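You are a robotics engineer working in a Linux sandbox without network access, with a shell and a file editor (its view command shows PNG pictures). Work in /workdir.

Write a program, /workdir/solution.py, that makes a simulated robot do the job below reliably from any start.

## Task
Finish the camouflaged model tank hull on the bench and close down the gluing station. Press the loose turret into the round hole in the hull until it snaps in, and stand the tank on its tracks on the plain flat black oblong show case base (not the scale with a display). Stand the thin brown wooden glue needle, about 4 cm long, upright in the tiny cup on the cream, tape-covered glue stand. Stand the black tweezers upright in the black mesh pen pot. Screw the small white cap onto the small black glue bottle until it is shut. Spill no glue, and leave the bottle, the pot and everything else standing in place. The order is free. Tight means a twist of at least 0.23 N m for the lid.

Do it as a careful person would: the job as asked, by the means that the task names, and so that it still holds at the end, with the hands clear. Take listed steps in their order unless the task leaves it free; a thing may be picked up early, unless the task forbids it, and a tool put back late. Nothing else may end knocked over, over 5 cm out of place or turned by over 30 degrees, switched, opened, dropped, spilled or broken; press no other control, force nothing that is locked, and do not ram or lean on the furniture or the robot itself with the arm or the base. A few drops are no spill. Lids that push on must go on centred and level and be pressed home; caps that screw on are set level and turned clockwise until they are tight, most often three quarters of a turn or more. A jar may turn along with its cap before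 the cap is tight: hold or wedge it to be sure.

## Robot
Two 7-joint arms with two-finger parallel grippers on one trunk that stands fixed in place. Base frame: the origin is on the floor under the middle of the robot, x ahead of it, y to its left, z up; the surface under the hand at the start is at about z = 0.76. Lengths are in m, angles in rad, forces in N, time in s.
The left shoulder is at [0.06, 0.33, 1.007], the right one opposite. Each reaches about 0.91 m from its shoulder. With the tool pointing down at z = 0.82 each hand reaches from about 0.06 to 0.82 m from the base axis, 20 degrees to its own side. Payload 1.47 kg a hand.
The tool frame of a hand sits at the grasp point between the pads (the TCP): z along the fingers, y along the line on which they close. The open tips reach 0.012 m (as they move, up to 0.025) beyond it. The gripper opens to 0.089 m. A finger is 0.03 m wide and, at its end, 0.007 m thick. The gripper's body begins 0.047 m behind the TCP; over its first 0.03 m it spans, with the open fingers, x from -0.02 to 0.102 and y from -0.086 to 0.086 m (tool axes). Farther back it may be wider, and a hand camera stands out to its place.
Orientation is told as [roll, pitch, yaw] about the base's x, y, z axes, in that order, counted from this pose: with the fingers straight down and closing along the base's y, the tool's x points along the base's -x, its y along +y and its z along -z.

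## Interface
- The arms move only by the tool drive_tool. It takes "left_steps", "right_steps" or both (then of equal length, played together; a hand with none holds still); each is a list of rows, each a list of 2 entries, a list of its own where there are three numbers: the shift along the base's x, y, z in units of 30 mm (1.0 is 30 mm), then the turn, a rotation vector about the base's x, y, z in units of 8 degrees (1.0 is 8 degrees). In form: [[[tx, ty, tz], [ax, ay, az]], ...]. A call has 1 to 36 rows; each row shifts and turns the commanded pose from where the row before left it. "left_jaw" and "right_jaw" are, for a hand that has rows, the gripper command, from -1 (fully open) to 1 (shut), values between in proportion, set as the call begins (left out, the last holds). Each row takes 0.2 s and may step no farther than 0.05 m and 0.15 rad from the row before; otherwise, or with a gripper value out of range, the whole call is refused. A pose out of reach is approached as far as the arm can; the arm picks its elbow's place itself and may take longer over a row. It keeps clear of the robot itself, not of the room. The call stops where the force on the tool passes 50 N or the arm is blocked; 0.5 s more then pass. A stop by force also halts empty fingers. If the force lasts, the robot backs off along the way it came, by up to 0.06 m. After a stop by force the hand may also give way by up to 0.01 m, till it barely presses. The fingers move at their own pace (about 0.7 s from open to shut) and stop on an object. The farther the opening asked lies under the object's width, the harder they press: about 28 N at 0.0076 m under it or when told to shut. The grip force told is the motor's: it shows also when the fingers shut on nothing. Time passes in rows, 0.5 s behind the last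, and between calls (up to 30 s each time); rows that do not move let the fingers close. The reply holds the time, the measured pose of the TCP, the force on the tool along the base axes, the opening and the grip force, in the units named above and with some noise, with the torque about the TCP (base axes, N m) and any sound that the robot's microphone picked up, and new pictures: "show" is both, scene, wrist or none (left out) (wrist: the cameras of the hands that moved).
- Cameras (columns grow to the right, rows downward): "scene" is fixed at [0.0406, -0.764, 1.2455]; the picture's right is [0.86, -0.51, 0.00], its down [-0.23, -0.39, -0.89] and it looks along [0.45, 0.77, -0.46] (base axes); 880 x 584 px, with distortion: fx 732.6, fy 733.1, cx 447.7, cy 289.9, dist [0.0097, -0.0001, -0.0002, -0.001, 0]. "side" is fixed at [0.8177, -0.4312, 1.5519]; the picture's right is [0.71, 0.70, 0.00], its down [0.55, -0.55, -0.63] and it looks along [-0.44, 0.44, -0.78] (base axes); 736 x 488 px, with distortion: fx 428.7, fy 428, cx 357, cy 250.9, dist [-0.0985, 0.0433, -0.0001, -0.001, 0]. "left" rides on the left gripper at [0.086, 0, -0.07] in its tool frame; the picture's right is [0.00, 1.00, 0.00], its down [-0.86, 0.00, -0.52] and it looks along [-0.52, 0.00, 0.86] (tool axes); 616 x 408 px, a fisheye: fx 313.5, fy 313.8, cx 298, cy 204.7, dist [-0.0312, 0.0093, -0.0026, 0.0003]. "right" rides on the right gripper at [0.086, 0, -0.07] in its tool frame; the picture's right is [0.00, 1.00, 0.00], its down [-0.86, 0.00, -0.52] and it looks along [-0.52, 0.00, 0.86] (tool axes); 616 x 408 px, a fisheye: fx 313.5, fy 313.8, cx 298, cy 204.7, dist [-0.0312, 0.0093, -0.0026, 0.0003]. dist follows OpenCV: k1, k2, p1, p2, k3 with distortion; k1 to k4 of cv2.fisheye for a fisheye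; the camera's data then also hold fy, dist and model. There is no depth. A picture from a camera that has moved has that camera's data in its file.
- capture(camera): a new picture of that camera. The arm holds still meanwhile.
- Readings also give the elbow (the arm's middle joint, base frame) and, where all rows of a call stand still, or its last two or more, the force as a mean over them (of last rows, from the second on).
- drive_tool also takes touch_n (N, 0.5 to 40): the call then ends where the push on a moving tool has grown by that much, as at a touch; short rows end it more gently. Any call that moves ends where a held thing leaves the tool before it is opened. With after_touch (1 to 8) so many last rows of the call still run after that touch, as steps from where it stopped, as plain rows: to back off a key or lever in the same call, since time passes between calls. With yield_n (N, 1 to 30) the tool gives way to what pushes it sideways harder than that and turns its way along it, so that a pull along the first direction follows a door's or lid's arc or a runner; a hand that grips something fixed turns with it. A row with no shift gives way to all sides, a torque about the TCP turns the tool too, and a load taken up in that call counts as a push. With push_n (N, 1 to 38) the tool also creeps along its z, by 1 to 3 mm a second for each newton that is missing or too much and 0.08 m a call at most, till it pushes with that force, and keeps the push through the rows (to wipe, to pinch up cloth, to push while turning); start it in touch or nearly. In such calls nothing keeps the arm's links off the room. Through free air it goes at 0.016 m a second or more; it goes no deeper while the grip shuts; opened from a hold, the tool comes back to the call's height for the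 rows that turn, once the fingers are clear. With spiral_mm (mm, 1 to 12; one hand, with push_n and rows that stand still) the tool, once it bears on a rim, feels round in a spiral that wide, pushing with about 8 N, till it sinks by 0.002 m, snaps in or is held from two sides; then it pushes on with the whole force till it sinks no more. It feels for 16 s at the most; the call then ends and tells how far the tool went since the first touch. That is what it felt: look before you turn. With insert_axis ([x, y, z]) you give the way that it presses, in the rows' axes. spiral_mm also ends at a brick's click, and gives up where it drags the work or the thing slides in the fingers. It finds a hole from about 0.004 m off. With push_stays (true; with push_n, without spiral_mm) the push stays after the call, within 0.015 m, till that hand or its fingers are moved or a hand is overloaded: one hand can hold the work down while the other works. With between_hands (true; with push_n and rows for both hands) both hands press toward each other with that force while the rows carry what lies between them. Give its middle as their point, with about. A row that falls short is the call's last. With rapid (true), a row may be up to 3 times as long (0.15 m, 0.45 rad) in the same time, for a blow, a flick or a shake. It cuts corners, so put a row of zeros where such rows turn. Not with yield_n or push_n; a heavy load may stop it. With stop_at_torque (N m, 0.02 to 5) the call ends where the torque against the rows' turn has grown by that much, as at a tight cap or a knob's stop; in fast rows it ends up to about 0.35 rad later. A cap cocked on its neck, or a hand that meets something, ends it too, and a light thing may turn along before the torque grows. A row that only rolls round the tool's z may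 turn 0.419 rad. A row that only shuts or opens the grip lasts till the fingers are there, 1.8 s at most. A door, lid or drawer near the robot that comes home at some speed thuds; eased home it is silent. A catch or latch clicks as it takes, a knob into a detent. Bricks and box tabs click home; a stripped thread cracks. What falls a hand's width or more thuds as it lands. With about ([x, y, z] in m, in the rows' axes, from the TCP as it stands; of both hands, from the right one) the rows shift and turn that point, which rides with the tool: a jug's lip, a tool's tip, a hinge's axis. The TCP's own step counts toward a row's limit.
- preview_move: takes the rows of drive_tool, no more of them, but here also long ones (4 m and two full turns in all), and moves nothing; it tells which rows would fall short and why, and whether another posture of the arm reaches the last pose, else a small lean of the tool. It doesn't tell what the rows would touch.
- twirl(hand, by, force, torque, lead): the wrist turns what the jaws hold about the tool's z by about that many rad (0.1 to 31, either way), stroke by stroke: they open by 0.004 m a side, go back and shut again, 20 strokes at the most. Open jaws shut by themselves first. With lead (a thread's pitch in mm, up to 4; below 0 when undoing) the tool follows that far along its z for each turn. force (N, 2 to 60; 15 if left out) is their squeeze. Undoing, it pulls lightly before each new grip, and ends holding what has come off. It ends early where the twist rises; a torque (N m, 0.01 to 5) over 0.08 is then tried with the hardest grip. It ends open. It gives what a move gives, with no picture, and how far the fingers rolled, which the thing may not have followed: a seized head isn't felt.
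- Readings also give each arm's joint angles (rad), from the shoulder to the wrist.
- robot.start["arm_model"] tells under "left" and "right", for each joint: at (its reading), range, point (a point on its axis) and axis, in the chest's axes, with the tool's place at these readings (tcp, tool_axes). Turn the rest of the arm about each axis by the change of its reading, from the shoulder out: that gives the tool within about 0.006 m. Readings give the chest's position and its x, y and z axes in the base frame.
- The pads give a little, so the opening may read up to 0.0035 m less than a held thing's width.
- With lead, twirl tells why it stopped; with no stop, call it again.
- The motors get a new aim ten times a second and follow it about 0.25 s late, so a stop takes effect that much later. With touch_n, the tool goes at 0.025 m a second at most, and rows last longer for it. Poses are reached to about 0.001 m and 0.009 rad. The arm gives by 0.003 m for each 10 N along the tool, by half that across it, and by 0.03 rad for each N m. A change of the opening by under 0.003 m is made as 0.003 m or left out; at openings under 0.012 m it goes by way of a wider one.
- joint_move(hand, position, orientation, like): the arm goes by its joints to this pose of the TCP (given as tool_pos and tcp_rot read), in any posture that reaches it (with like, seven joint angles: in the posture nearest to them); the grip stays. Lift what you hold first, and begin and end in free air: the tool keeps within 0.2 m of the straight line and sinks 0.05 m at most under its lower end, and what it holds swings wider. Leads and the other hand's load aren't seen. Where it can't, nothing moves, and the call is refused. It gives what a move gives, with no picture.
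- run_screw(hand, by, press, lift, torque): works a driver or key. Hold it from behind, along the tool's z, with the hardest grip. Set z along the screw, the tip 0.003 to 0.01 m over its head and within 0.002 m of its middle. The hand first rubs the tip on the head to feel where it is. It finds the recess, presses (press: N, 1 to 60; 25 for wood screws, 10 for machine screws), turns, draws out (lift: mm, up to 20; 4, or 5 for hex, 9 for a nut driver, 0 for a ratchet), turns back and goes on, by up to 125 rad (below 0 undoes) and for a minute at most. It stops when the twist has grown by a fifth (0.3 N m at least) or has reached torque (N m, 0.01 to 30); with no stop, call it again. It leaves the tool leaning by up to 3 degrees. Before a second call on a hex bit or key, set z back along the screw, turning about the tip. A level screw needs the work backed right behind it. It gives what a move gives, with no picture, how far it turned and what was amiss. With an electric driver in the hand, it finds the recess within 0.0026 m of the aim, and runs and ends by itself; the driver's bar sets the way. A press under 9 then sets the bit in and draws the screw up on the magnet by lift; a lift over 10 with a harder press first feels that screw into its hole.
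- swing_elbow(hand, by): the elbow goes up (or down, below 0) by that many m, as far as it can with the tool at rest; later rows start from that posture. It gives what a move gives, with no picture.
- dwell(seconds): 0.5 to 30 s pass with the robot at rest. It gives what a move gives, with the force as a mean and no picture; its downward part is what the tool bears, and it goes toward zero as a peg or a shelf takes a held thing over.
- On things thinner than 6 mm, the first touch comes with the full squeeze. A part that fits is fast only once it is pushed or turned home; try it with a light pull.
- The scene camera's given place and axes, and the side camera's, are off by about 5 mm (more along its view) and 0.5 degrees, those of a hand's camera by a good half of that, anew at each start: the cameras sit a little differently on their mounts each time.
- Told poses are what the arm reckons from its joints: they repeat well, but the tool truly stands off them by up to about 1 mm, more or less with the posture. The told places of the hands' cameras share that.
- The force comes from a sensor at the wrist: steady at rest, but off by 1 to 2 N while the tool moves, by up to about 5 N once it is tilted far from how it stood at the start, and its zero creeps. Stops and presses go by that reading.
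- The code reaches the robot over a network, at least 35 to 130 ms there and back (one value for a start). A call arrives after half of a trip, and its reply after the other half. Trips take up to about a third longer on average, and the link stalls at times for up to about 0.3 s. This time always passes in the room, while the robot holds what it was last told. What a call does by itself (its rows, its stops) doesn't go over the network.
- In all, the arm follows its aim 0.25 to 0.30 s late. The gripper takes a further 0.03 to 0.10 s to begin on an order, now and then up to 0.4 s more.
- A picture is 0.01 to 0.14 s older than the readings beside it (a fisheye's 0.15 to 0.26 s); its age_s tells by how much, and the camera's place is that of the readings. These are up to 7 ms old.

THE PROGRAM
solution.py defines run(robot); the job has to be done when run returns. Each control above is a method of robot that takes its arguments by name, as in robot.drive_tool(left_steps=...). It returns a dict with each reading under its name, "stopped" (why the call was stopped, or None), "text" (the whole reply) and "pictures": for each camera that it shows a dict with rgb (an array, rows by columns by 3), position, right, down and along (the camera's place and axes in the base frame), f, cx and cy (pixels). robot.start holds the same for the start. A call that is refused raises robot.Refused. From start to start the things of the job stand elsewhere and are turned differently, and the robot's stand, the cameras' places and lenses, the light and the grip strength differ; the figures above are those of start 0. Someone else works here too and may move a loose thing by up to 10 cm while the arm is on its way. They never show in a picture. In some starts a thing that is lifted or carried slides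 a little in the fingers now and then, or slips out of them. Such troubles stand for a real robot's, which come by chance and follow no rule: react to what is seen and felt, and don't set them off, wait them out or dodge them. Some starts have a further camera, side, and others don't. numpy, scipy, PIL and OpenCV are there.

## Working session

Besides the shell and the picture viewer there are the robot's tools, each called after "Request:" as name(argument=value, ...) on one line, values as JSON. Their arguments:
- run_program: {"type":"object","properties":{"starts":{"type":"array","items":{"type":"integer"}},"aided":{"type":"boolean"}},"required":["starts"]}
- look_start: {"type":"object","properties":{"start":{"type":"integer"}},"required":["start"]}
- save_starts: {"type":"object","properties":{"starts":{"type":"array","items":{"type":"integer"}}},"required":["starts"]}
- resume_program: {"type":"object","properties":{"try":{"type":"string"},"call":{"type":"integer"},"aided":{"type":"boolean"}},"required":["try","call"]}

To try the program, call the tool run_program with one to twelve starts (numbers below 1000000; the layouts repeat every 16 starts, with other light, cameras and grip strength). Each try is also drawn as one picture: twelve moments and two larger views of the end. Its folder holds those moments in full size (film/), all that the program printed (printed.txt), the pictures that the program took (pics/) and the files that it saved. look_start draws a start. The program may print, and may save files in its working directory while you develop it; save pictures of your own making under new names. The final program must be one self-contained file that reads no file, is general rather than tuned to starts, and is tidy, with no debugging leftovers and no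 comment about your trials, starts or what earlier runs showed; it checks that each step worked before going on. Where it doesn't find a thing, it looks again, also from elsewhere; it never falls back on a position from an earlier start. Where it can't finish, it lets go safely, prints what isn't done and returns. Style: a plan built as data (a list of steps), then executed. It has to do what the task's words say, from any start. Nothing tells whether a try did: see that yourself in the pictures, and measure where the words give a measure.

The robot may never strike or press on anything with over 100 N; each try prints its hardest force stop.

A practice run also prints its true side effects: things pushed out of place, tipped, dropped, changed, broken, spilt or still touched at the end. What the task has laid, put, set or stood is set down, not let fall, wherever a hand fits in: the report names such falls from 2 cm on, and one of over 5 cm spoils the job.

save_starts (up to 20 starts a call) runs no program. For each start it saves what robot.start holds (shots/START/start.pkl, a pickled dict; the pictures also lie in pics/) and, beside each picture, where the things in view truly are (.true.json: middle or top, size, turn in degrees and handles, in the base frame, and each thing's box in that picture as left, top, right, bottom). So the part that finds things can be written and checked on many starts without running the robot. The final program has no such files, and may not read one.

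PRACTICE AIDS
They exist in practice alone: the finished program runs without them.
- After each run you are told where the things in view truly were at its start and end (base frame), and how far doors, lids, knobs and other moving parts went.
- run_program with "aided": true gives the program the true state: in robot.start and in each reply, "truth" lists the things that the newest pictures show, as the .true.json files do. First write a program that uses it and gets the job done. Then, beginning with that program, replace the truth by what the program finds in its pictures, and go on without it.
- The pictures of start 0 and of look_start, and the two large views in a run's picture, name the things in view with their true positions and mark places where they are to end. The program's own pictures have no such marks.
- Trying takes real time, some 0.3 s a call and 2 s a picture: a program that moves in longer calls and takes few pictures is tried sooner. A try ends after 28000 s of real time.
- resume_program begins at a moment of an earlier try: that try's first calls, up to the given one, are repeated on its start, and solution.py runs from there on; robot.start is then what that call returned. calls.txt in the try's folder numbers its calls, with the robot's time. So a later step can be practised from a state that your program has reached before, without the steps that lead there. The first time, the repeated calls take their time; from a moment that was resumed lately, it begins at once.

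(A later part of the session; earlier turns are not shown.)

Request:
run_program(starts=[18,19,20,21,22,23,24,25], aided=true)

```text
start 18: the program ran to its end; ended at 459 s after 272 calls; force stops 0; side effects: none; picture: runs/037_start18/film.png
truly, at the start (base frame, m): model tank hull middle [0.396, 0.051, 0.771], turned -95.0 degrees; case top [0.304, 0.191, 0.772], turned 77.0 degrees; glue needle middle [0.323, 0.125, 0.762], turned -90.0 degrees; glue cup top [0.381, -0.041, 0.779], turned -90.0 degrees; black tweezers middle [0.342, -0.275, 0.764], turned -18.0 degrees; pen pot top [0.607, -0.259, 0.764], turned 80.0 degrees; lens glue bottle middle [0.489, 0.08, 0.796], turned 86.0 degrees; show case middle [0.304, 0.191, 0.766], turned 77.0 degrees; dusting brush middle [0.512, 0.345, 0.765], turned -86.0 degrees; nearly empty bag of model parts middle [0.375, 0.354, 0.765]; holographic foil sheet middle [0.395, -0.141, 0.76], its own corners [[0.332, -0.115, 0.76], [0.349, -0.192, 0.765], [0.458, -0.168, 0.76], [0.441, -0.09, 0.76]], 100% lying open; model stowage box middle [0.455, 0.03, 0.761], turned 20.0 degrees; model hatch middle [0.42, -0.079, 0.765], turned 3.0 degrees; model stowage box middle [0.415, -0.069, 0.766], turned -61.0 degrees; model road wheel middle [0.434, -0.08, 0.766], turned 83.0 degrees; model hatch middle [0.425, -0.071, 0.765], turned -7.0 degrees
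truly, at the end (base frame, m): model tank hull middle [0.309, 0.192, 0.783], turned -102.0 degrees; case top [0.304, 0.191, 0.772], turned 77.0 degrees; glue needle middle [0.379, -0.04, 0.795], turned -120.0 degrees; glue cup top [0.381, -0.041, 0.779], turned -90.0 degrees; black tweezers middle [0.623, -0.28, 0.833], turned 112.0 degrees; pen pot top [0.607, -0.259, 0.764], turned 80.0 degrees; lens glue bottle middle [0.492, 0.082, 0.796], turned 75.0 degrees; curing box start button middle [0.545, -0.49, 0.867], slid to -0.0 (shut 0.0, open 0.004); curing box power switch middle [0.545, -0.365, 0.866], turned to 8.0 degrees (shut 8.0, open -8.0); nearly empty bag of model parts middle [0.375, 0.354, 0.765]; model turret middle [0.279, 0.198, 0.796], turned -103.0 degrees; curing box cord middle [0.417, -0.624, 0.775]; curing box middle [0.6, -0.43, 0.812], turned -90.0 degrees; curing box drawer middle [0.549, -0.43, 0.782], slid to 0.0 (shut 0.0, open 0.15); model road wheel middle [0.266, -0.218, 0.762], turned 50.0 degrees; model road wheel middle [0.28, -0.216, 0.762], turned 22.0 degrees
truly, parts that move: curing box start button slides from 0 (shut) to 4 (open) mm: -0 at the start, -0 to -0 on the way, -0 at the end; curing box power switch turns from 8 (shut) to -8 (open) degrees: 8 at the start, 8 to 8 on the way, 8 at the end; zero button slides from 0 (shut) to 4 (open) mm: -0 at the start, -0 to -0 on the way, -0 at the end; count button slides from 0 (shut) to 5 (open) mm: -0 at the start, -0 to -0 on the way, -0 at the end; black tweezers leaf turns from 0 (shut) to 2 (open) degrees: -0 at the start, -0 to 1.9 on the way, -0 at the end; curing box drawer slides from 0 (shut) to 150 (open) mm: 0 at the start, 0 to 0 on the way, 0 at the end; fume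 fan switch turns from 8 (shut) to -8 (open) degrees: 8 at the start, 8 to 8 on the way, 8 at the end; fan rotor turns from 0 (shut) to 360 (open) degrees: 0 at the start, 0 to 0 on the way, 0 at the end

start 19: the program ran to its end; ended at 433 s after 267 calls; force stops 0; side effects: none; picture: runs/037_start19/film.png
truly, at the start (base frame, m): model tank hull middle [0.365, 0.127, 0.771], turned 93.0 degrees; case top [0.33, 0.22, 0.772], turned -90.0 degrees; glue needle middle [0.273, 0.125, 0.762], turned -90.0 degrees; glue cup top [0.331, -0.041, 0.779], turned -90.0 degrees; black tweezers middle [0.227, -0.122, 0.764], turned 82.0 degrees; pen pot top [0.651, -0.196, 0.764], turned -66.0 degrees; lens glue bottle middle [0.438, -0.199, 0.796], turned -17.0 degrees; curing box power switch middle [0.495, -0.365, 0.866], turned to 8.0 degrees (shut 8.0, open -8.0); lid middle [0.48, -0.22, 0.768], turned -90.0 degrees; used foil sheet middle [0.36, -0.212, 0.76], its own corners [[0.309, -0.193, 0.76], [0.323, -0.251, 0.76], [0.41, -0.231, 0.76], [0.397, -0.172, 0.76]], 100% lying open; holographic foil sheet middle [0.345, -0.141, 0.76], its own corners [[0.282, -0.115, 0.76], [0.299, -0.192, 0.765], [0.408, -0.168, 0.76], [0.391, -0.09, 0.76]], 100% lying open; curing box middle [0.55, -0.43, 0.812], turned -90.0 degrees; model road wheel middle [0.384, -0.08, 0.766], turned 83.0 degrees; clear backing film middle [0.288, -0.196, 0.76], its own corners [[0.271, -0.174, 0.76], [0.284, -0.223, 0.76], [0.305, -0.217, 0.76], [0.292, -0.169, 0.76]], 100% lying open; model hatch middle [0.37, -0.079, 0.765], turned 3.0 degrees; curing box start button middle [0.495, -0.49, 0.867], slid to -0.0 (shut 0.0, open 0.004)
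truly, at the end (base frame, m): model tank hull middle [0.326, 0.222, 0.783], turned 90.0 degrees; case top [0.331, 0.22, 0.772], turned -90.0 degrees; glue needle middle [0.329, -0.042, 0.795], turned -51.0 degrees; glue cup top [0.331, -0.041, 0.779], turned -90.0 degrees; black tweezers middle [0.677, -0.195, 0.832], turned -180.0 degrees; pen pot top [0.651, -0.196, 0.764], turned -66.0 degrees; lens glue bottle middle [0.437, -0.197, 0.796], turned -21.0 degrees; curing box start button middle [0.495, -0.49, 0.867], slid to -0.0 (shut 0.0, open 0.004); curing box power switch middle [0.495, -0.365, 0.866], turned to 8.0 degrees (shut 8.0, open -8.0); nearly empty bag of model parts middle [0.325, 0.354, 0.765]; curing box middle [0.55, -0.43, 0.812], turned -90.0 degrees; model turret middle [0.357, 0.222, 0.796], turned 90.0 degrees; curing box drawer middle [0.499, -0.43, 0.782], slid to 0.0 (shut 0.0, open 0.15); curing box cord middle [0.367, -0.624, 0.775]; lid middle [0.437, -0.197, 0.829], turned 3.0 degrees; dusting brush middle [0.462, 0.345, 0.765], turned -86.0 degrees
truly, parts that move: curing box power switch turns from 8 (shut) to -8 (open) degrees: 8 at the start, 8 to 8 on the way, 8 at the end; curing box start button slides from 0 (shut) to 4 (open) mm: -0 at the start, -0 to -0 on the way, -0 at the end; zero button slides from 0 (shut) to 4 (open) mm: -0 at the start, -0 to -0 on the way, -0 at the end; count button slides from 0 (shut) to 5 (open) mm: -0 at the start, -0 to -0 on the way, -0 at the end; curing box drawer slides from 0 (shut) to 150 (open) mm: 0 at the start, 0 to 0 on the way, 0 at the end; fume fan switch turns from 8 (shut) to -8 (open) degrees: 8 at the start, 8 to 8 on the way, 8 at the end; fan rotor turns from 0 (shut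) to 360 (open) degrees: 0 at the start, 0 to 0 on the way, 0 at the end; black tweezers leaf turns from 0 (shut) to 2 (open) degrees: -0 at the start, -0 to 1 on the way, -0 at the end

start 20: the program ran to its end; ended at 457 s after 278 calls; force stops 0; side effects: none; picture: runs/037_start20/film.png
truly, at the start (base frame, m): model tank hull middle [0.409, 0.103, 0.771], turned 19.0 degrees; case top [0.38, 0.22, 0.772], turned -90.0 degrees; glue needle middle [0.323, 0.125, 0.762], turned -90.0 degrees; glue cup top [0.381, -0.041, 0.779], turned -90.0 degrees; black tweezers middle [0.317, -0.26, 0.764], turned 174.0 degrees; pen pot top [0.637, -0.195, 0.764], turned -162.0 degrees; lens glue bottle middle [0.544, -0.172, 0.796], turned -138.0 degrees; curing box power switch middle [0.545, -0.365, 0.866], turned to 8.0 degrees (shut 8.0, open -8.0); lid middle [0.53, -0.22, 0.768], turned -90.0 degrees; used foil sheet middle [0.41, -0.212, 0.76], its own corners [[0.359, -0.193, 0.76], [0.373, -0.251, 0.76], [0.46, -0.231, 0.76], [0.447, -0.172, 0.76]], 100% lying open; curing box start button middle [0.545, -0.49, 0.867], slid to -0.0 (shut 0.0, open 0.004); curing box middle [0.6, -0.43, 0.812], turned -90.0 degrees; pen pot middle [0.637, -0.195, 0.809], turned -162.0 degrees; model stowage box middle [0.455, 0.03, 0.761], turned 20.0 degrees; black tweezers leaf middle [0.325, -0.265, 0.764], turned to -0.0 degrees (shut 0.0, open 2.0); holographic foil sheet middle [0.395, -0.141, 0.76], its own corners [[0.332, -0.115, 0.76], [0.349, -0.192, 0.765], [0.458, -0.168, 0.76], [0.441, -0.09, 0.76]], 100% lying open
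truly, at the end (base frame, m): model tank hull middle [0.384, 0.22, 0.783], turned -90.0 degrees; case top [0.38, 0.22, 0.772], turned -90.0 degrees; glue needle middle [0.38, -0.039, 0.795], turned -118.0 degrees; glue cup top [0.381, -0.041, 0.779], turned -90.0 degrees; black tweezers middle [0.662, -0.194, 0.832], turned 180.0 degrees; pen pot top [0.637, -0.195, 0.764], turned -162.0 degrees; lens glue bottle middle [0.547, -0.169, 0.796], turned -151.0 degrees; curing box start button middle [0.545, -0.49, 0.867], slid to -0.0 (shut 0.0, open 0.004); curing box power switch middle [0.545, -0.365, 0.866], turned to 8.0 degrees (shut 8.0, open -8.0); nearly empty bag of model parts middle [0.375, 0.354, 0.765]; model turret middle [0.353, 0.22, 0.796], turned -90.0 degrees; curing box cord middle [0.417, -0.624, 0.775]; curing box middle [0.6, -0.43, 0.812], turned -90.0 degrees; curing box drawer middle [0.549, -0.43, 0.782], slid to 0.0 (shut 0.0, open 0.15); model road wheel middle [0.266, -0.218, 0.762], turned 50.0 degrees; model road wheel middle [0.28, -0.216, 0.762], turned 22.0 degrees
truly, parts that move: curing box power switch turns from 8 (shut) to -8 (open) degrees: 8 at the start, 8 to 8 on the way, 8 at the end; curing box start button slides from 0 (shut) to 4 (open) mm: -0 at the start, -0 to -0 on the way, -0 at the end; black tweezers leaf turns from 0 (shut) to 2 (open) degrees: -0 at the start, -0 to -0 on the way, -0 at the end; zero button slides from 0 (shut) to 4 (open) mm: -0 at the start, -0 to -0 on the way, -0 at the end; count button slides from 0 (shut) to 5 (open) mm: -0 at the start, -0 to -0 on the way, -0 at the end; curing box drawer slides from 0 (shut) to 150 (open) mm: 0 at the start, 0 to 0 on the way, 0 at the end; fume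 fan switch turns from 8 (shut) to -8 (open) degrees: 8 at the start, 8 to 8 on the way, 8 at the end; fan rotor turns from 0 (shut) to 360 (open) degrees: 0 at the start, 0 to 0 on the way, 0 at the end

start 21: the program ran to its end; ended at 578 s after 365 calls; force stops 0; side effects: none; picture: runs/037_start21/film.png
truly, at the start (base frame, m): model tank hull middle [0.396, 0.101, 0.771], turned -95.0 degrees; case top [0.312, 0.234, 0.772], turned -99.0 degrees; glue needle middle [0.323, 0.175, 0.762], turned -90.0 degrees; glue cup top [0.381, 0.009, 0.779], turned -90.0 degrees; black tweezers middle [0.314, -0.24, 0.764], turned -115.0 degrees; pen pot top [0.637, -0.186, 0.764], turned 156.0 degrees; lens glue bottle middle [0.479, -0.094, 0.796], turned 20.0 degrees; show case middle [0.312, 0.234, 0.766], turned -99.0 degrees; foil snippet middle [0.466, 0.058, 0.76], its own corners [[0.458, 0.067, 0.76], [0.456, 0.051, 0.76], [0.474, 0.049, 0.76], [0.476, 0.065, 0.76]], 100% lying open; foil snippet middle [0.465, 0.038, 0.76], its own corners [[0.455, 0.042, 0.76], [0.457, 0.03, 0.76], [0.475, 0.034, 0.76], [0.473, 0.046, 0.76]], 100% lying open; foil offcut middle [0.508, 0.051, 0.76], its own corners [[0.48, 0.091, 0.76], [0.489, 0.007, 0.76], [0.533, 0.011, 0.76], [0.535, 0.097, 0.76]], 100% lying open; model road wheel middle [0.426, 0.022, 0.762], turned -69.0 degrees; taped glue stand middle [0.377, 0.011, 0.779], turned -97.0 degrees; rolled tape scrap middle [0.412, 0.016, 0.762], turned 7.0 degrees; model road wheel middle [0.446, -0.008, 0.766], turned 87.0 degrees; model stowage box middle [0.433, -0.01, 0.766], turned 5.0 degrees
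truly, at the end (base frame, m): model tank hull middle [0.355, 0.176, 0.778], turned -85.0 degrees; case top [0.312, 0.235, 0.772], turned -99.0 degrees; glue needle middle [0.379, 0.008, 0.795], turned -73.0 degrees; glue cup top [0.381, 0.009, 0.779], turned -90.0 degrees; black tweezers middle [0.65, -0.163, 0.832], turned -119.0 degrees; pen pot top [0.638, -0.185, 0.764], turned 156.0 degrees; lens glue bottle middle [0.482, -0.092, 0.796], turned 12.0 degrees; curing box start button middle [0.545, -0.44, 0.867], slid to -0.0 (shut 0.0, open 0.004); nearly empty bag of model parts middle [0.375, 0.404, 0.765]; curing box power switch middle [0.545, -0.315, 0.866], turned to 8.0 degrees (shut 8.0, open -8.0); curing box cord middle [0.417, -0.574, 0.775]; show case middle [0.312, 0.235, 0.766], turned -99.0 degrees; dusting brush middle [0.512, 0.395, 0.765], turned -86.0 degrees; curing box middle [0.6, -0.38, 0.812], turned -90.0 degrees; curing box drawer middle [0.549, -0.38, 0.782], slid to 0.0 (shut 0.0, open 0.15); model turret middle [0.325, 0.17, 0.791], turned -86.0 degrees
truly, parts that move: curing box start button slides from 0 (shut) to 4 (open) mm: -0 at the start, -0 to -0 on the way, -0 at the end; curing box power switch turns from 8 (shut) to -8 (open) degrees: 8 at the start, 8 to 8 on the way, 8 at the end; zero button slides from 0 (shut) to 4 (open) mm: -0 at the start, -0 to -0 on the way, -0 at the end; count button slides from 0 (shut) to 5 (open) mm: -0 at the start, -0 to -0 on the way, -0 at the end; black tweezers leaf turns from 0 (shut) to 2 (open) degrees: -0 at the start, -0 to -0 on the way, -0 at the end; curing box drawer slides from 0 (shut) to 150 (open) mm: 0 at the start, 0 to 0 on the way, 0 at the end; fume fan switch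 turns from 8 (shut) to -8 (open) degrees: 8 at the start, 8 to 8 on the way, 8 at the end; fan rotor turns from 0 (shut) to 360 (open) degrees: 0 at the start, 0 to 0 on the way, 0 at the end
setback, stand the tank on the show case base: the tank slipped out of the fingers
setback, stand the tank on the show case base: the fingers shut to 0.0444 m, which is not the tank
setback, stand the tank on the show case base: the hand met something on its way down to the tank
setback, stand the tank on the show case base: the fingers shut to 0.0439 m, which is not the tank
not done: stand the tank on the show case base

start 22: the program ran to its end; ended at 2100 s after 1522 calls; force stops 0; side effects: none; picture: runs/037_start22/film.png
truly, at the start (base frame, m): model tank hull middle [0.51, 0.209, 0.771], turned 6.0 degrees; case top [0.38, 0.256, 0.772], turned -93.0 degrees; glue needle middle [0.323, 0.175, 0.762], turned -90.0 degrees; glue cup top [0.381, 0.009, 0.779], turned -90.0 degrees; black tweezers middle [0.277, -0.072, 0.764], turned 82.0 degrees; pen pot top [0.687, -0.173, 0.764], turned 41.0 degrees; lens glue bottle middle [0.41, -0.243, 0.796], turned -116.0 degrees; show case middle [0.38, 0.256, 0.766], turned -93.0 degrees; clear backing film middle [0.338, -0.146, 0.76], its own corners [[0.321, -0.124, 0.76], [0.334, -0.173, 0.76], [0.355, -0.167, 0.76], [0.342, -0.119, 0.76]], 100% lying open; holographic foil sheet middle [0.395, -0.091, 0.76], its own corners [[0.332, -0.065, 0.76], [0.349, -0.142, 0.765], [0.458, -0.118, 0.76], [0.441, -0.04, 0.76]], 100% lying open; used foil sheet middle [0.41, -0.162, 0.76], its own corners [[0.359, -0.143, 0.76], [0.373, -0.201, 0.76], [0.46, -0.181, 0.76], [0.447, -0.122, 0.76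]], 100% lying open; model road wheel middle [0.28, -0.166, 0.762], turned 22.0 degrees; black tweezers leaf middle [0.272, -0.08, 0.764], turned to -0.0 degrees (shut 0.0, open 2.0); model road wheel middle [0.434, -0.03, 0.766], turned 83.0 degrees; curing box power switch middle [0.545, -0.315, 0.866], turned to 8.0 degrees (shut 8.0, open -8.0); model road wheel middle [0.266, -0.168, 0.762], turned 50.0 degrees
truly, at the end (base frame, m): model tank hull middle [0.382, 0.256, 0.783], turned -94.0 degrees; case top [0.38, 0.256, 0.772], turned -93.0 degrees; glue needle middle [0.379, 0.009, 0.795], turned -80.0 degrees; glue cup top [0.381, 0.009, 0.779], turned -90.0 degrees; black tweezers middle [0.701, -0.192, 0.831], turned 120.0 degrees; pen pot top [0.687, -0.174, 0.764], turned 41.0 degrees; lens glue bottle middle [0.413, -0.243, 0.796], turned -124.0 degrees; curing box start button middle [0.545, -0.44, 0.867], slid to -0.0 (shut 0.0, open 0.004); nearly empty bag of model parts middle [0.375, 0.404, 0.765]; lid middle [0.413, -0.243, 0.829], turned 166.0 degrees; curing box power switch middle [0.545, -0.315, 0.866], turned to 8.0 degrees (shut 8.0, open -8.0); model turret middle [0.352, 0.257, 0.796], turned -90.0 degrees; curing box cord middle [0.417, -0.574, 0.775]; show case middle [0.38, 0.256, 0.766], turned -93.0 degrees; dusting brush middle [0.512, 0.395, 0.765], turned -86.0 degrees; curing box middle [0.6, -0.38, 0.812], turned -90.0 degrees
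truly, parts that move: black tweezers leaf turns from 0 (shut) to 2 (open) degrees: -0 at the start, -0 to 1.9 on the way, -0 at the end; curing box power switch turns from 8 (shut) to -8 (open) degrees: 8 at the start, 8 to 8 on the way, 8 at the end; curing box start button slides from 0 (shut) to 4 (open) mm: -0 at the start, -0 to -0 on the way, -0 at the end; zero button slides from 0 (shut) to 4 (open) mm: -0 at the start, -0 to -0 on the way, -0 at the end; count button slides from 0 (shut) to 5 (open) mm: -0 at the start, -0 to -0 on the way, -0 at the end; curing box drawer slides from 0 (shut) to 150 (open) mm: 0 at the start, 0 to 0 on the way, 0 at the end; fume fan switch turns from 8 (shut) to -8 (open) degrees: 8 at the start, 8 to 8 on the way, 8 at the end; fan rotor turns from 0 (shut) to 360 (open) degrees: 0 at the start, 0 to 0 on the way, 0 at the end
setback, set the cap on the bottle: no capped bottle is to be seen
setback, set the cap on the bottle: nowhere to be seen: cap
setback, stand the tweezers in the pen pot: the tweezers slipped out of the fingers
setback, stand the tweezers in the pen pot: the left arm was at the end of its reach
setback on standing clear: the left arm was at the end of its reach
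setback, stand the needle in the glue cup: the left arm was at the end of its reach
setback on standing clear: the left arm was at the end of its reach
setback, stand the needle in the glue cup: the left arm was at the end of its reach
setback on standing clear: the left arm was at the end of its reach
setback, press the turret into the hull: the left arm was at the end of its reach
setback on standing clear: the left arm was at the end of its reach
setback, press the turret into the hull: the left arm was at the end of its reach
setback on standing clear: the left arm was at the end of its reach
setback, set the cap on the bottle: the left arm was at the end of its reach
setback, set the cap on the bottle: nowhere to be seen: cap
setback, stand the tweezers in the pen pot: nowhere to be seen: tweezers
setback, stand the tweezers in the pen pot: nowhere to be seen: tweezers
not done: set the cap on the bottle
not done: screw the cap tight
not done: stand the tweezers in the pen pot

start 23: the program ran to its end; ended at 1266 s after 955 calls; force stops 1, the hardest at 50 N; side effects: glue bottle was pushed out of place; picture: runs/037_start23/film.png
truly, at the start (base frame, m): model tank hull middle [0.371, 0.128, 0.771], turned 101.0 degrees; case top [0.282, 0.242, 0.772], turned 84.0 degrees; glue needle middle [0.273, 0.125, 0.762], turned -90.0 degrees; glue cup top [0.331, -0.041, 0.779], turned -90.0 degrees; black tweezers middle [0.227, -0.122, 0.764], turned 82.0 degrees; pen pot top [0.626, -0.185, 0.764], turned -172.0 degrees; lens glue bottle middle [0.454, -0.16, 0.796], turned 66.0 degrees; curing box power switch middle [0.495, -0.365, 0.866], turned to 8.0 degrees (shut 8.0, open -8.0); lid middle [0.48, -0.22, 0.768], turned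 -90.0 degrees; used foil sheet middle [0.36, -0.212, 0.76], its own corners [[0.309, -0.193, 0.76], [0.323, -0.251, 0.76], [0.41, -0.231, 0.76], [0.397, -0.172, 0.76]], 100% lying open; holographic foil sheet middle [0.345, -0.141, 0.76], its own corners [[0.282, -0.115, 0.76], [0.299, -0.192, 0.765], [0.408, -0.168, 0.76], [0.391, -0.09, 0.76]], 100% lying open; model road wheel middle [0.384, -0.08, 0.766], turned 83.0 degrees; model hatch middle [0.37, -0.079, 0.765], turned 3.0 degrees; model hatch middle [0.375, -0.071, 0.765], turned -7.0 degrees; small parts tin middle [0.38, -0.066, 0.769], turned -90.0 degrees; model road wheel middle [0.396, -0.058, 0.766], turned 87.0 degrees
truly, at the end (base frame, m): model tank hull middle [0.279, 0.241, 0.783], turned 84.0 degrees; case top [0.282, 0.242, 0.772], turned 84.0 degrees; glue needle middle [0.329, -0.04, 0.794], turned -87.0 degrees; glue cup top [0.331, -0.041, 0.779], turned -90.0 degrees; black tweezers middle [0.628, -0.212, 0.833], turned 91.0 degrees; pen pot top [0.626, -0.186, 0.764], turned -173.0 degrees; lens glue bottle middle [0.48, -0.221, 0.796], turned 66.0 degrees; curing box start button middle [0.495, -0.49, 0.867], slid to -0.0 (shut 0.0, open 0.004); curing box power switch middle [0.495, -0.365, 0.866], turned to 8.0 degrees (shut 8.0, open -8.0); nearly empty bag of model parts middle [0.325, 0.354, 0.765]; model turret middle [0.309, 0.238, 0.796], turned 84.0 degrees; curing box middle [0.55, -0.43, 0.812], turned -90.0 degrees; curing box drawer middle [0.499, -0.43, 0.782], slid to 0.0 (shut 0.0, open 0.15); curing box cord middle [0.367, -0.624, 0.775]; lid middle [0.48, -0.221, 0.831], turned -90.0 degrees; dusting brush middle [0.462, 0.345, 0.765], turned -86.0 degrees
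truly, parts that move: curing box power switch turns from 8 (shut) to -8 (open) degrees: 8 at the start, 8 to 8 on the way, 8 at the end; curing box start button slides from 0 (shut) to 4 (open) mm: -0 at the start, -0 to -0 on the way, -0 at the end; curing box drawer slides from 0 (shut) to 150 (open) mm: 0 at the start, 0 to 0 on the way, 0 at the end; zero button slides from 0 (shut) to 4 (open) mm: -0 at the start, -0 to -0 on the way, -0 at the end; count button slides from 0 (shut) to 5 (open) mm: -0 at the start, -0 to -0 on the way, -0 at the end; fume fan switch turns from 8 (shut) to -8 (open) degrees: 8 at the start, 8 to 8 on the way, 8 at the end; fan rotor turns from 0 (shut) to 360 (open) degrees: 0 at the start, 0 to 0 on the way, 0 at the end; bench scale tare button slides from 0 (shut) to 2 (open) mm: -0 at the start, -0 to -0 on the way, -0 at the end
setback, set the cap on the bottle: the cap would not go in
could not put the cap back: the right hand was stopped in row 9 (right hand): the force on the tool passed its limit at 50 N (the readings are from after the stop); the commanded pose is now the measured one
setback, set the cap on the bottle: nowhere to be seen: cap
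setback, set the cap on the bottle: nowhere to be seen: cap
setback, set the cap on the bottle: nowhere to be seen: cap
not done: set the cap on the bottle
not done: screw the cap tight

start 24: the program ran to its end; ended at 495 s after 309 calls; force stops 0; side effects: none; picture: runs/037_start24/film.png
truly, at the start (base frame, m): model tank hull middle [0.437, 0.104, 0.771], turned -124.0 degrees; case top [0.38, 0.22, 0.772], turned -90.0 degrees; glue needle middle [0.323, 0.125, 0.762], turned -90.0 degrees; glue cup top [0.381, -0.041, 0.779], turned -90.0 degrees; black tweezers middle [0.297, -0.295, 0.764], turned -30.0 degrees; pen pot top [0.682, -0.25, 0.764], turned -135.0 degrees; lens glue bottle middle [0.539, -0.264, 0.796], turned -6.0 degrees; curing box power switch middle [0.545, -0.365, 0.866], turned to 8.0 degrees (shut 8.0, open -8.0); used foil sheet middle [0.41, -0.212, 0.76], its own corners [[0.359, -0.193, 0.76], [0.373, -0.251, 0.76], [0.46, -0.231, 0.76], [0.447, -0.172, 0.76]], 100% lying open; clear backing film middle [0.338, -0.196, 0.76], its own corners [[0.321, -0.174, 0.76], [0.334, -0.223, 0.76], [0.355, -0.217, 0.76], [0.342, -0.169, 0.76]], 100% lying open; holographic foil sheet middle [0.395, -0.141, 0.76], its own corners [[0.332, -0.115, 0.76], [0.349, -0.192, 0.765], [0.458, -0.168, 0.76], [0.441, -0.09, 0.76]], 100% lying open; lid middle [0.53, -0.22, 0.768], turned -90.0 degrees; black tweezers leaf middle [0.292, -0.287, 0.764], turned to -0.0 degrees (shut 0.0, open 2.0); model road wheel middle [0.28, -0.216, 0.762], turned 22.0 degrees; foil snippet middle [0.466, 0.008, 0.76], its own corners [[0.458, 0.017, 0.76], [0.456, 0.001, 0.76], [0.474, -0.001, 0.76], [0.476, 0.015, 0.76]], 100%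 lying open; model road wheel middle [0.266, -0.218, 0.762], turned 50.0 degrees
truly, at the end (base frame, m): model tank hull middle [0.384, 0.22, 0.783], turned -90.0 degrees; case top [0.381, 0.22, 0.772], turned -90.0 degrees; glue needle middle [0.379, -0.039, 0.795], turned -105.0 degrees; glue cup top [0.381, -0.041, 0.779], turned -90.0 degrees; black tweezers middle [0.702, -0.234, 0.832], turned -158.0 degrees; pen pot top [0.683, -0.25, 0.764], turned -135.0 degrees; lens glue bottle middle [0.544, -0.264, 0.796], turned -16.0 degrees; curing box start button middle [0.545, -0.49, 0.867], slid to -0.0 (shut 0.0, open 0.004); curing box power switch middle [0.545, -0.365, 0.866], turned to 8.0 degrees (shut 8.0, open -8.0); nearly empty bag of model parts middle [0.375, 0.354, 0.765]; model turret middle [0.354, 0.221, 0.796], turned -92.0 degrees; curing box cord middle [0.417, -0.624, 0.775]; lid middle [0.544, -0.264, 0.829], turned 121.0 degrees; curing box middle [0.6, -0.43, 0.812], turned -90.0 degrees; curing box drawer middle [0.549, -0.43, 0.782], slid to 0.0 (shut 0.0, open 0.15); model road wheel middle [0.266, -0.218, 0.762], turned 50.0 degrees
truly, parts that move: curing box power switch turns from 8 (shut) to -8 (open) degrees: 8 at the start, 8 to 8 on the way, 8 at the end; black tweezers leaf turns from 0 (shut) to 2 (open) degrees: -0 at the start, -0 to 1.9 on the way, -0 at the end; curing box start button slides from 0 (shut) to 4 (open) mm: -0 at the start, -0 to -0 on the way, -0 at the end; zero button slides from 0 (shut) to 4 (open) mm: -0 at the start, -0 to -0 on the way, -0 at the end; count button slides from 0 (shut) to 5 (open) mm: -0 at the start, -0 to -0 on the way, -0 at the end; curing box drawer slides from 0 (shut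) to 150 (open) mm: 0 at the start, 0 to 0 on the way, 0 at the end; fume fan switch turns from 8 (shut) to -8 (open) degrees: 8 at the start, 8 to 8 on the way, 8 at the end; fan rotor turns from 0 (shut) to 360 (open) degrees: 0 at the start, 0 to 0 on the way, 0 at the end

start 25: the program ran to its end; ended at 654 s after 443 calls; force stops 0; side effects: turret tipped; picture: runs/037_start25/film.png
truly, at the start (base frame, m): model tank hull middle [0.413, 0.074, 0.771], turned -10.0 degrees; case top [0.38, 0.22, 0.772], turned -90.0 degrees; glue needle middle [0.323, 0.125, 0.762], turned -90.0 degrees; glue cup top [0.381, -0.041, 0.779], turned -90.0 degrees; black tweezers middle [0.321, -0.26, 0.764], turned -177.0 degrees; pen pot top [0.696, -0.252, 0.764], turned -102.0 degrees; lens glue bottle middle [0.555, -0.163, 0.796], turned 74.0 degrees; curing box power switch middle [0.545, -0.365, 0.866], turned to 8.0 degrees (shut 8.0, open -8.0); model stowage box middle [0.455, 0.03, 0.761], turned 20.0 degrees; used foil sheet middle [0.41, -0.212, 0.76], its own corners [[0.359, -0.193, 0.76], [0.373, -0.251, 0.76], [0.46, -0.231, 0.76], [0.447, -0.172, 0.76]], 100% lying open; taped glue stand middle [0.377, -0.039, 0.779], turned -97.0 degrees; show case middle [0.38, 0.22, 0.766], turned -90.0 degrees; foil snippet middle [0.466, 0.008, 0.76], its own corners [[0.458, 0.017, 0.76], [0.456, 0.001, 0.76], [0.474, -0.001, 0.76], [0.476, 0.015, 0.76]], 100% lying open; model road wheel middle [0.426, -0.028, 0.762], turned -69.0 degrees; rolled tape scrap middle [0.412, -0.034, 0.762], turned 7.0 degrees; clear backing film middle [0.338, -0.196, 0.76], its own corners [[0.321, -0.174, 0.76], [0.334, -0.223, 0.76], [0.355, -0.217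, 0.76], [0.342, -0.169, 0.76]], 100% lying open
truly, at the end (base frame, m): model tank hull middle [0.418, 0.073, 0.771], turned -9.0 degrees; case top [0.38, 0.22, 0.772], turned -90.0 degrees; glue needle middle [0.379, -0.04, 0.795], turned -121.0 degrees; glue cup top [0.381, -0.041, 0.779], turned -90.0 degrees; black tweezers middle [0.722, -0.248, 0.833], turned 180.0 degrees; pen pot top [0.696, -0.252, 0.764], turned -102.0 degrees; lens glue bottle middle [0.557, -0.163, 0.796], turned 70.0 degrees; curing box start button middle [0.545, -0.49, 0.867], slid to -0.0 (shut 0.0, open 0.004); curing box power switch middle [0.545, -0.365, 0.866], turned to 8.0 degrees (shut 8.0, open -8.0); nearly empty bag of model parts middle [0.375, 0.354, 0.765]; curing box cord middle [0.417, -0.624, 0.775]; curing box middle [0.6, -0.43, 0.812], turned -90.0 degrees; curing box drawer middle [0.549, -0.43, 0.782], slid to 0.0 (shut 0.0, open 0.15); model road wheel middle [0.266, -0.218, 0.762], turned 50.0 degrees; model road wheel middle [0.28, -0.216, 0.762], turned 22.0 degrees; show case middle [0.38, 0.22, 0.766], turned -90.0 degrees
truly, parts that move: curing box power switch turns from 8 (shut) to -8 (open) degrees: 8 at the start, 8 to 8 on the way, 8 at the end; curing box start button slides from 0 (shut) to 4 (open) mm: -0 at the start, -0 to -0 on the way, -0 at the end; zero button slides from 0 (shut) to 4 (open) mm: -0 at the start, -0 to -0 on the way, -0 at the end; count button slides from 0 (shut) to 5 (open) mm: -0 at the start, -0 to -0 on the way, -0 at the end; black tweezers leaf turns from 0 (shut) to 2 (open) degrees: -0 at the start, -0 to -0 on the way, -0 at the end; curing box drawer slides from 0 (shut) to 150 (open) mm: 0 at the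 start, 0 to 0 on the way, 0 at the end; fume fan switch turns from 8 (shut) to -8 (open) degrees: 8 at the start, 8 to 8 on the way, 8 at the end; fan rotor turns from 0 (shut) to 360 (open) degrees: 0 at the start, 0 to 0 on the way, 0 at the end
setback, stand the tank on the show case base: the tank slipped out of the fingers
setback, stand the tank on the show case base: the fingers shut to 0.0000 m, which is not the tank
setback, stand the tank on the show case base: the fingers shut to 0.0000 m, which is not the tank
setback, stand the tank on the show case base: the fingers shut to 0.0000 m, which is not the tank
not done: stand the tank on the show case base
```

```bash
cd /workdir; grep -n "" runs/037_start25/trace.txt | sed -n '/needle in the glue cup/,$p' | cut -c1-190 | head -60; echo ======; grep -n "" runs/037_start21/trace.txt | sed -n '/done: press the turret/,$p' | cut -c1-190 | head -40
```

```text
88:done: stand the needle in the glue cup
89:   reach () right [ 0.3  -0.44  1.12] [225.  31.] ->  cost 0.0 cpu 0.1 t 306
90:   reach ('turret',) left [0.6328 0.2931 0.8301] [315.  31.] ->  cost 0.0 cpu 0.3 t 310
91:   located [24] turret 0.96 [0.6605 0.2646] -179 err [-0.5 -2.9] -0.4
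92:   reach () left [0.3  0.44 1.12] [270.  31.] ->  cost 0.0 cpu 0.1 t 314
93:   reach ('hull',) left [0.4142 0.1083 0.8261] [270.  31.] ->  cost 0.0 cpu 0.1 t 318
94:   located [25] hull 0.94 [0.4126 0.0689] -99 err [ 0.2 -1.6] 1.2
95:   reach ('turret',) left [0.6225 0.2641 0.8301] [ 1. 31.] -> [0.6605 0.2646 0.7967] [1. 0.] cost 0.0 cpu 0.1 t 322
96:   located [26] turret 0.96 [0.6606 0.266 ] -179 err [-0.4 -1.5] -0.3
97:   touch False [0.6597 0.2675 0.7955] [1. 0.] aim z 0.7967 F [-0.1  0.4 -0.1] gap 0.0416
98:   shut left 0.0356 [0.6597 0.2675 0.7957] [1. 0.] F [ 0.   0.7 -0.1]
99:   reach ('hull',) left [0.4109 0.0683 0.8277] [81.  0.] -> [0.4109 0.0683 0.8197] [81.  0.] cost 0.0 cpu 0.1 t 333
100:   touch True [0.4068 0.0714 0.8131] [81.  0.] aim z 0.8009 F [-0.1  0.4  0.3] gap 0.0356
101:   touch True [0.4106 0.0683 0.8125] [81.  0.] aim z 0.8009 F [ 0.2  0.4 -0.4] gap 0.0356
102:   touch True [0.4124 0.0684 0.8116] [81.  0.] aim z 0.8009 F [ 0.3  0.4 -0.2] gap 0.0356
103:   touch True [0.4098 0.0663 0.8114] [81.  0.] aim z 0.8009 F [0.  0.3 0. ] gap 0.0356
104:   touch True [0.4113 0.0696 0.8092] [81. -0.] aim z 0.8009 F [ 0.   0.6 -0.3] gap 0.0356
105:   press 'snap' [0.4162 0.0679 0.8068] [82. -1.] F [ 4.5 -1.1 13.2]
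106:   reach () left [0.4164 0.0304 0.8261] [90. 31.] ->  cost 0.0 cpu 0.3 t 358
107:      [27 t=358] model tank hull: [0.413, 0.074, 0.771] -10.0 -> [0.417, 0.073, 0.771] -9.0 tilt 0
108:      [27 t=358] model turret: [0.635, 0.267, 0.773] -89.0 -> [0.413, 0.043, 0.785] -8.0 tilt 0
109:   located [27] tank 0.74 [0.4167 0.0689] -99 err [ 0.3 -0.7] -0.4
110:done: press the turret into the hull
111:   reach () left [0.3  0.44 1.12] [135.  31.] ->  cost 0.0 cpu 0.1 t 366
112:   reach ('tank',) left [0.4164 0.0304 0.8261] [90. 31.] ->  cost 0.0 cpu 0.2 t 370
113:   located [28] tank 0.76 [0.417  0.0697] -99 err [0.6 0.1] -0.4
114:   reach () left [0.3  0.44 1.12] [90. 31.] ->  cost 0.0 cpu 0.1 t 374
115:   reach ('case',) left [0.3764 0.1775 0.8261] [90. 31.] ->  cost 0.0 cpu 0.1 t 378
116:   located [29] case 1.00 [0.3803 0.2198] 0 err [ 0.3 -0.2] 0.4
117:   reach ('tank',) left [0.4108 0.0322 0.8261] [81. 31.] -> [0.417  0.0697 0.8092] [81.  0.] cost 0.0 cpu 0.1 t 381
118:   located [30] tank 0.77 [0.4169 0.0696] -100 err [0.5 0.1] -0.6
119:   touch False [0.4171 0.0692 0.8084] [80.  0.] aim z 0.8092 F [-0.3  0.3 -0.1] gap 0.0456
120:   shut left 0.0356 [0.4166 0.069  0.8092] [80.  0.] F [-0.2  0.3 -0.1]
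121:setback, stand the tank on the show case base: the tank slipped out of the fingers
122:   reach () left [0.3  0.44 1.12] [45. 31.] ->  cost 0.0 cpu 0.1 t 395
123:   reach () left [0.31   0.272  0.9761] [90. 31.] ->  cost 0.0 cpu 0.1 t 399
124:      [31 t=399] model turret: [0.413, 0.043, 0.785] -8.0 -> [0.366, 0.002, 0.775] -60.0 tilt 172
125:   reach () left [0.49   0.422  0.9761] [90. 31.] ->  cost 0.0 cpu 0.1 t 402
126:   reach () left [0.5731 0.2831 0.9761] [45. 31.] ->  cost 0.0 cpu 0.1 t 405
127:   reach () left [0.5531 0.0731 0.9761] [45. 31.] ->  cost 0.0 cpu 0.1 t 407
128:   reach () left [0.2831 0.0731 0.9761] [45. 31.] ->  cost 0.0 cpu 0.1 t 410
129:   reach () left [0.3  0.44 1.12] [45. 31.] ->  cost 0.0 cpu 0.1 t 414
130:   reach () right [ 0.31   -0.272   0.9761] [270.  31.] ->  cost 0.0 cpu 0.1 t 417
131:   reach () right [ 0.49   -0.422   0.9761] [270.  31.] ->  cost 0.0 cpu 0.1 t 420
132:   reach () right [ 0.5731 -0.2831  0.9761] [315.  31.] ->  cost 0.0 cpu 0.1 t 423
133:   reach () right [ 0.5531 -0.0731  0.9761] [315.  31.] ->  cost 0.0 cpu 0.1 t 425
134:   reach () right [ 0.2831 -0.0731  0.9761] [315.  31.] ->  cost 0.0 cpu 0.1 t 428
135:   reach () right [ 0.3  -0.44  1.12] [270.  31.] ->  cost 0.0 cpu 0.1 t 432
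136:   found tank 0.77 [0.2448 0.5455] -94 err [-172.7  475.9] 4.9
137:   reach ('tank',) left [0.2717 0.5186 0.9611] [135.  31.] ->  cost 1.6 cpu 0.2 t 440
138:   located [41] tank [] None
139:   reach () left [0.3  0.44 1.12] [135.  31.] ->  cost 0.0 cpu 0.1 t 442
140:   reach () left [0.31   0.272  0.9761] [90. 31.] ->  cost 0.0 cpu 0.1 t 445
141:   reach () left [0.49   0.422  0.9761] [90. 31.] ->  cost 0.0 cpu 0.1 t 447
142:   reach () left [0.5731 0.2831 0.9761] [45. 31.] ->  cost 0.0 cpu 0.1 t 451
143:   reach () left [0.5531 0.0731 0.9761] [45. 31.] ->  cost 0.0 cpu 0.1 t 454
144:   reach () left [0.2831 0.0731 0.9761] [45. 31.] ->  cost 0.0 cpu 0.1 t 457
145:   reach () left [0.3  0.44 1.12] [45. 31.] ->  cost 0.0 cpu 0.1 t 461
146:   reach () right [ 0.31   -0.272   0.9761] [270.  31.] ->  cost 0.0 cpu 0.1 t 463
147:   reach () right [ 0.49   -0.422   0.9761] [270.  31.] ->  cost 0.0 cpu 0.1 t 466
======
116:done: press the turret into the hull
117:   reach () left [0.3  0.44 1.12] [135.  31.] ->  cost 0.0 cpu 0.2 t 379
118:   reach ('tank',) left [0.3917 0.0609 0.8261] [90. 31.] ->  cost 0.0 cpu 0.2 t 384
119:   located [29] tank 0.63 [0.394  0.0999] 174 err [-0.5 -0.4] -0.8
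120:   reach () left [0.3  0.44 1.12] [90. 31.] ->  cost 0.0 cpu 0.1 t 388
121:   reach ('case',) right [0.2846 0.2032 0.8261] [45. 31.] ->  cost 0.0 cpu 0.1 t 396
122:   located [30] case 0.88 [0.3152 0.235 ] -8 err [3.2 1. ] 0.9
123:   reach ('tank',) right [0.3562 0.1038 0.8261] [354.  31.] -> [0.394  0.0999 0.8092] [354.   0.] cost 0.0 cpu 0.2 t 399
124:   located [31] tank 0.66 [0.3957 0.1003] 175 err [ 1.2 -0. ] -0.3
125:   touch False [0.3958 0.1    0.8095] [-5.  0.] aim z 0.8092 F [ 0.2  0.1 -0.5] gap 0.0455
126:   shut right 0.0352 [0.3957 0.1    0.8094] [-5.  0.] F [ 0.3  0.1 -0.4]
127:setback, stand the tank on the show case base: the tank slipped out of the fingers
128:   reach () right [ 0.3  -0.44  1.12] [225.  31.] ->  cost 0.0 cpu 0.1 t 417
129:   reach () left [0.31   0.272  0.9761] [90. 31.] ->  cost 0.0 cpu 0.1 t 421
130:      [32 t=421] model tank hull: [0.396, 0.101, 0.771] -95.0 -> [0.355, 0.178, 0.778] -84.0 tilt 17
131:      [32 t=421] model turret: [0.368, 0.102, 0.784] -96.0 -> [0.325, 0.171, 0.791] -85.0 tilt 17
132:   reach () left [0.49   0.422  0.9761] [90. 31.] ->  cost 0.0 cpu 0.1 t 424
133:   reach () left [0.5731 0.2831 0.9761] [45. 31.] ->  cost 0.0 cpu 0.1 t 427
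134:   reach () left [0.5531 0.0731 0.9761] [45. 31.] ->  cost 0.0 cpu 0.1 t 430
135:   reach () left [0.2831 0.0731 0.9761] [45. 31.] ->  cost 0.0 cpu 0.1 t 434
136:   reach () left [0.3  0.44 1.12] [135.  31.] ->  cost 0.0 cpu 0.1 t 439
137:   reach () right [ 0.31   -0.272   0.9761] [270.  31.] ->  cost 0.0 cpu 0.1 t 442
138:   reach () right [ 0.49   -0.422   0.9761] [270.  31.] ->  cost 0.0 cpu 0.1 t 446
139:   reach () right [ 0.5731 -0.2831  0.9761] [315.  31.] ->  cost 0.0 cpu 0.1 t 449
140:   reach () right [ 0.5531 -0.0731  0.9761] [315.  31.] ->  cost 0.0 cpu 0.1 t 451
141:   reach () right [ 0.2831 -0.0731  0.9761] [315.  31.] ->  cost 0.0 cpu 0.1 t 455
142:   reach () right [ 0.3  -0.44  1.12] [270.  31.] ->  cost 0.0 cpu 0.1 t 459
143:   found tank 0.70 [0.3531 0.1794] -180
144:   reach ('tank',) left [0.3531 0.1414 0.8261] [90. 31.] ->  cost 0.0 cpu 0.2 t 465
145:   located [42] tank 0.74 [0.3536 0.1773] -175
146:   reach () left [0.3  0.44 1.12] [135.  31.] ->  cost 0.0 cpu 0.1 t 469
147:   reach ('case',) right [0.3152 0.197  0.8261] [90. 31.] ->  cost 0.0 cpu 0.1 t 478
148:   located [43] case 0.83 [0.3131 0.2371] -7 err [1.1 3.1] 1.6
149:   reach ('tank',) right [0.3915 0.1807 0.8261] [-175.   31.] -> [0.3536 0.1773 0.8092] [-175.    0.] cost 0.0 cpu 0.1 t 482
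150:   located [44] tank 0.77 [0.3529 0.1775] -174
151:   touch False [0.3537 0.1776 0.8099] [-174.    0.] aim z 0.8092 F [ 0.3 -0.1 -0.1] gap 0.0455
152:   shut right 0.0444 [0.3537 0.1777 0.81  ] [-174.    0.] F [ 0.3 -0.2 -0.1]
153:setback, stand the tank on the show case base: the fingers shut to 0.0444 m, which is not the tank
154:   reach () right [ 0.3  -0.44  1.12] [135.  31.] ->  cost 0.0 cpu 0.1 t 501
155:   reach ('tank',) left [0.326  0.1506 0.8261] [45. 31.] ->  cost 0.0 cpu 0.3 t 506
```

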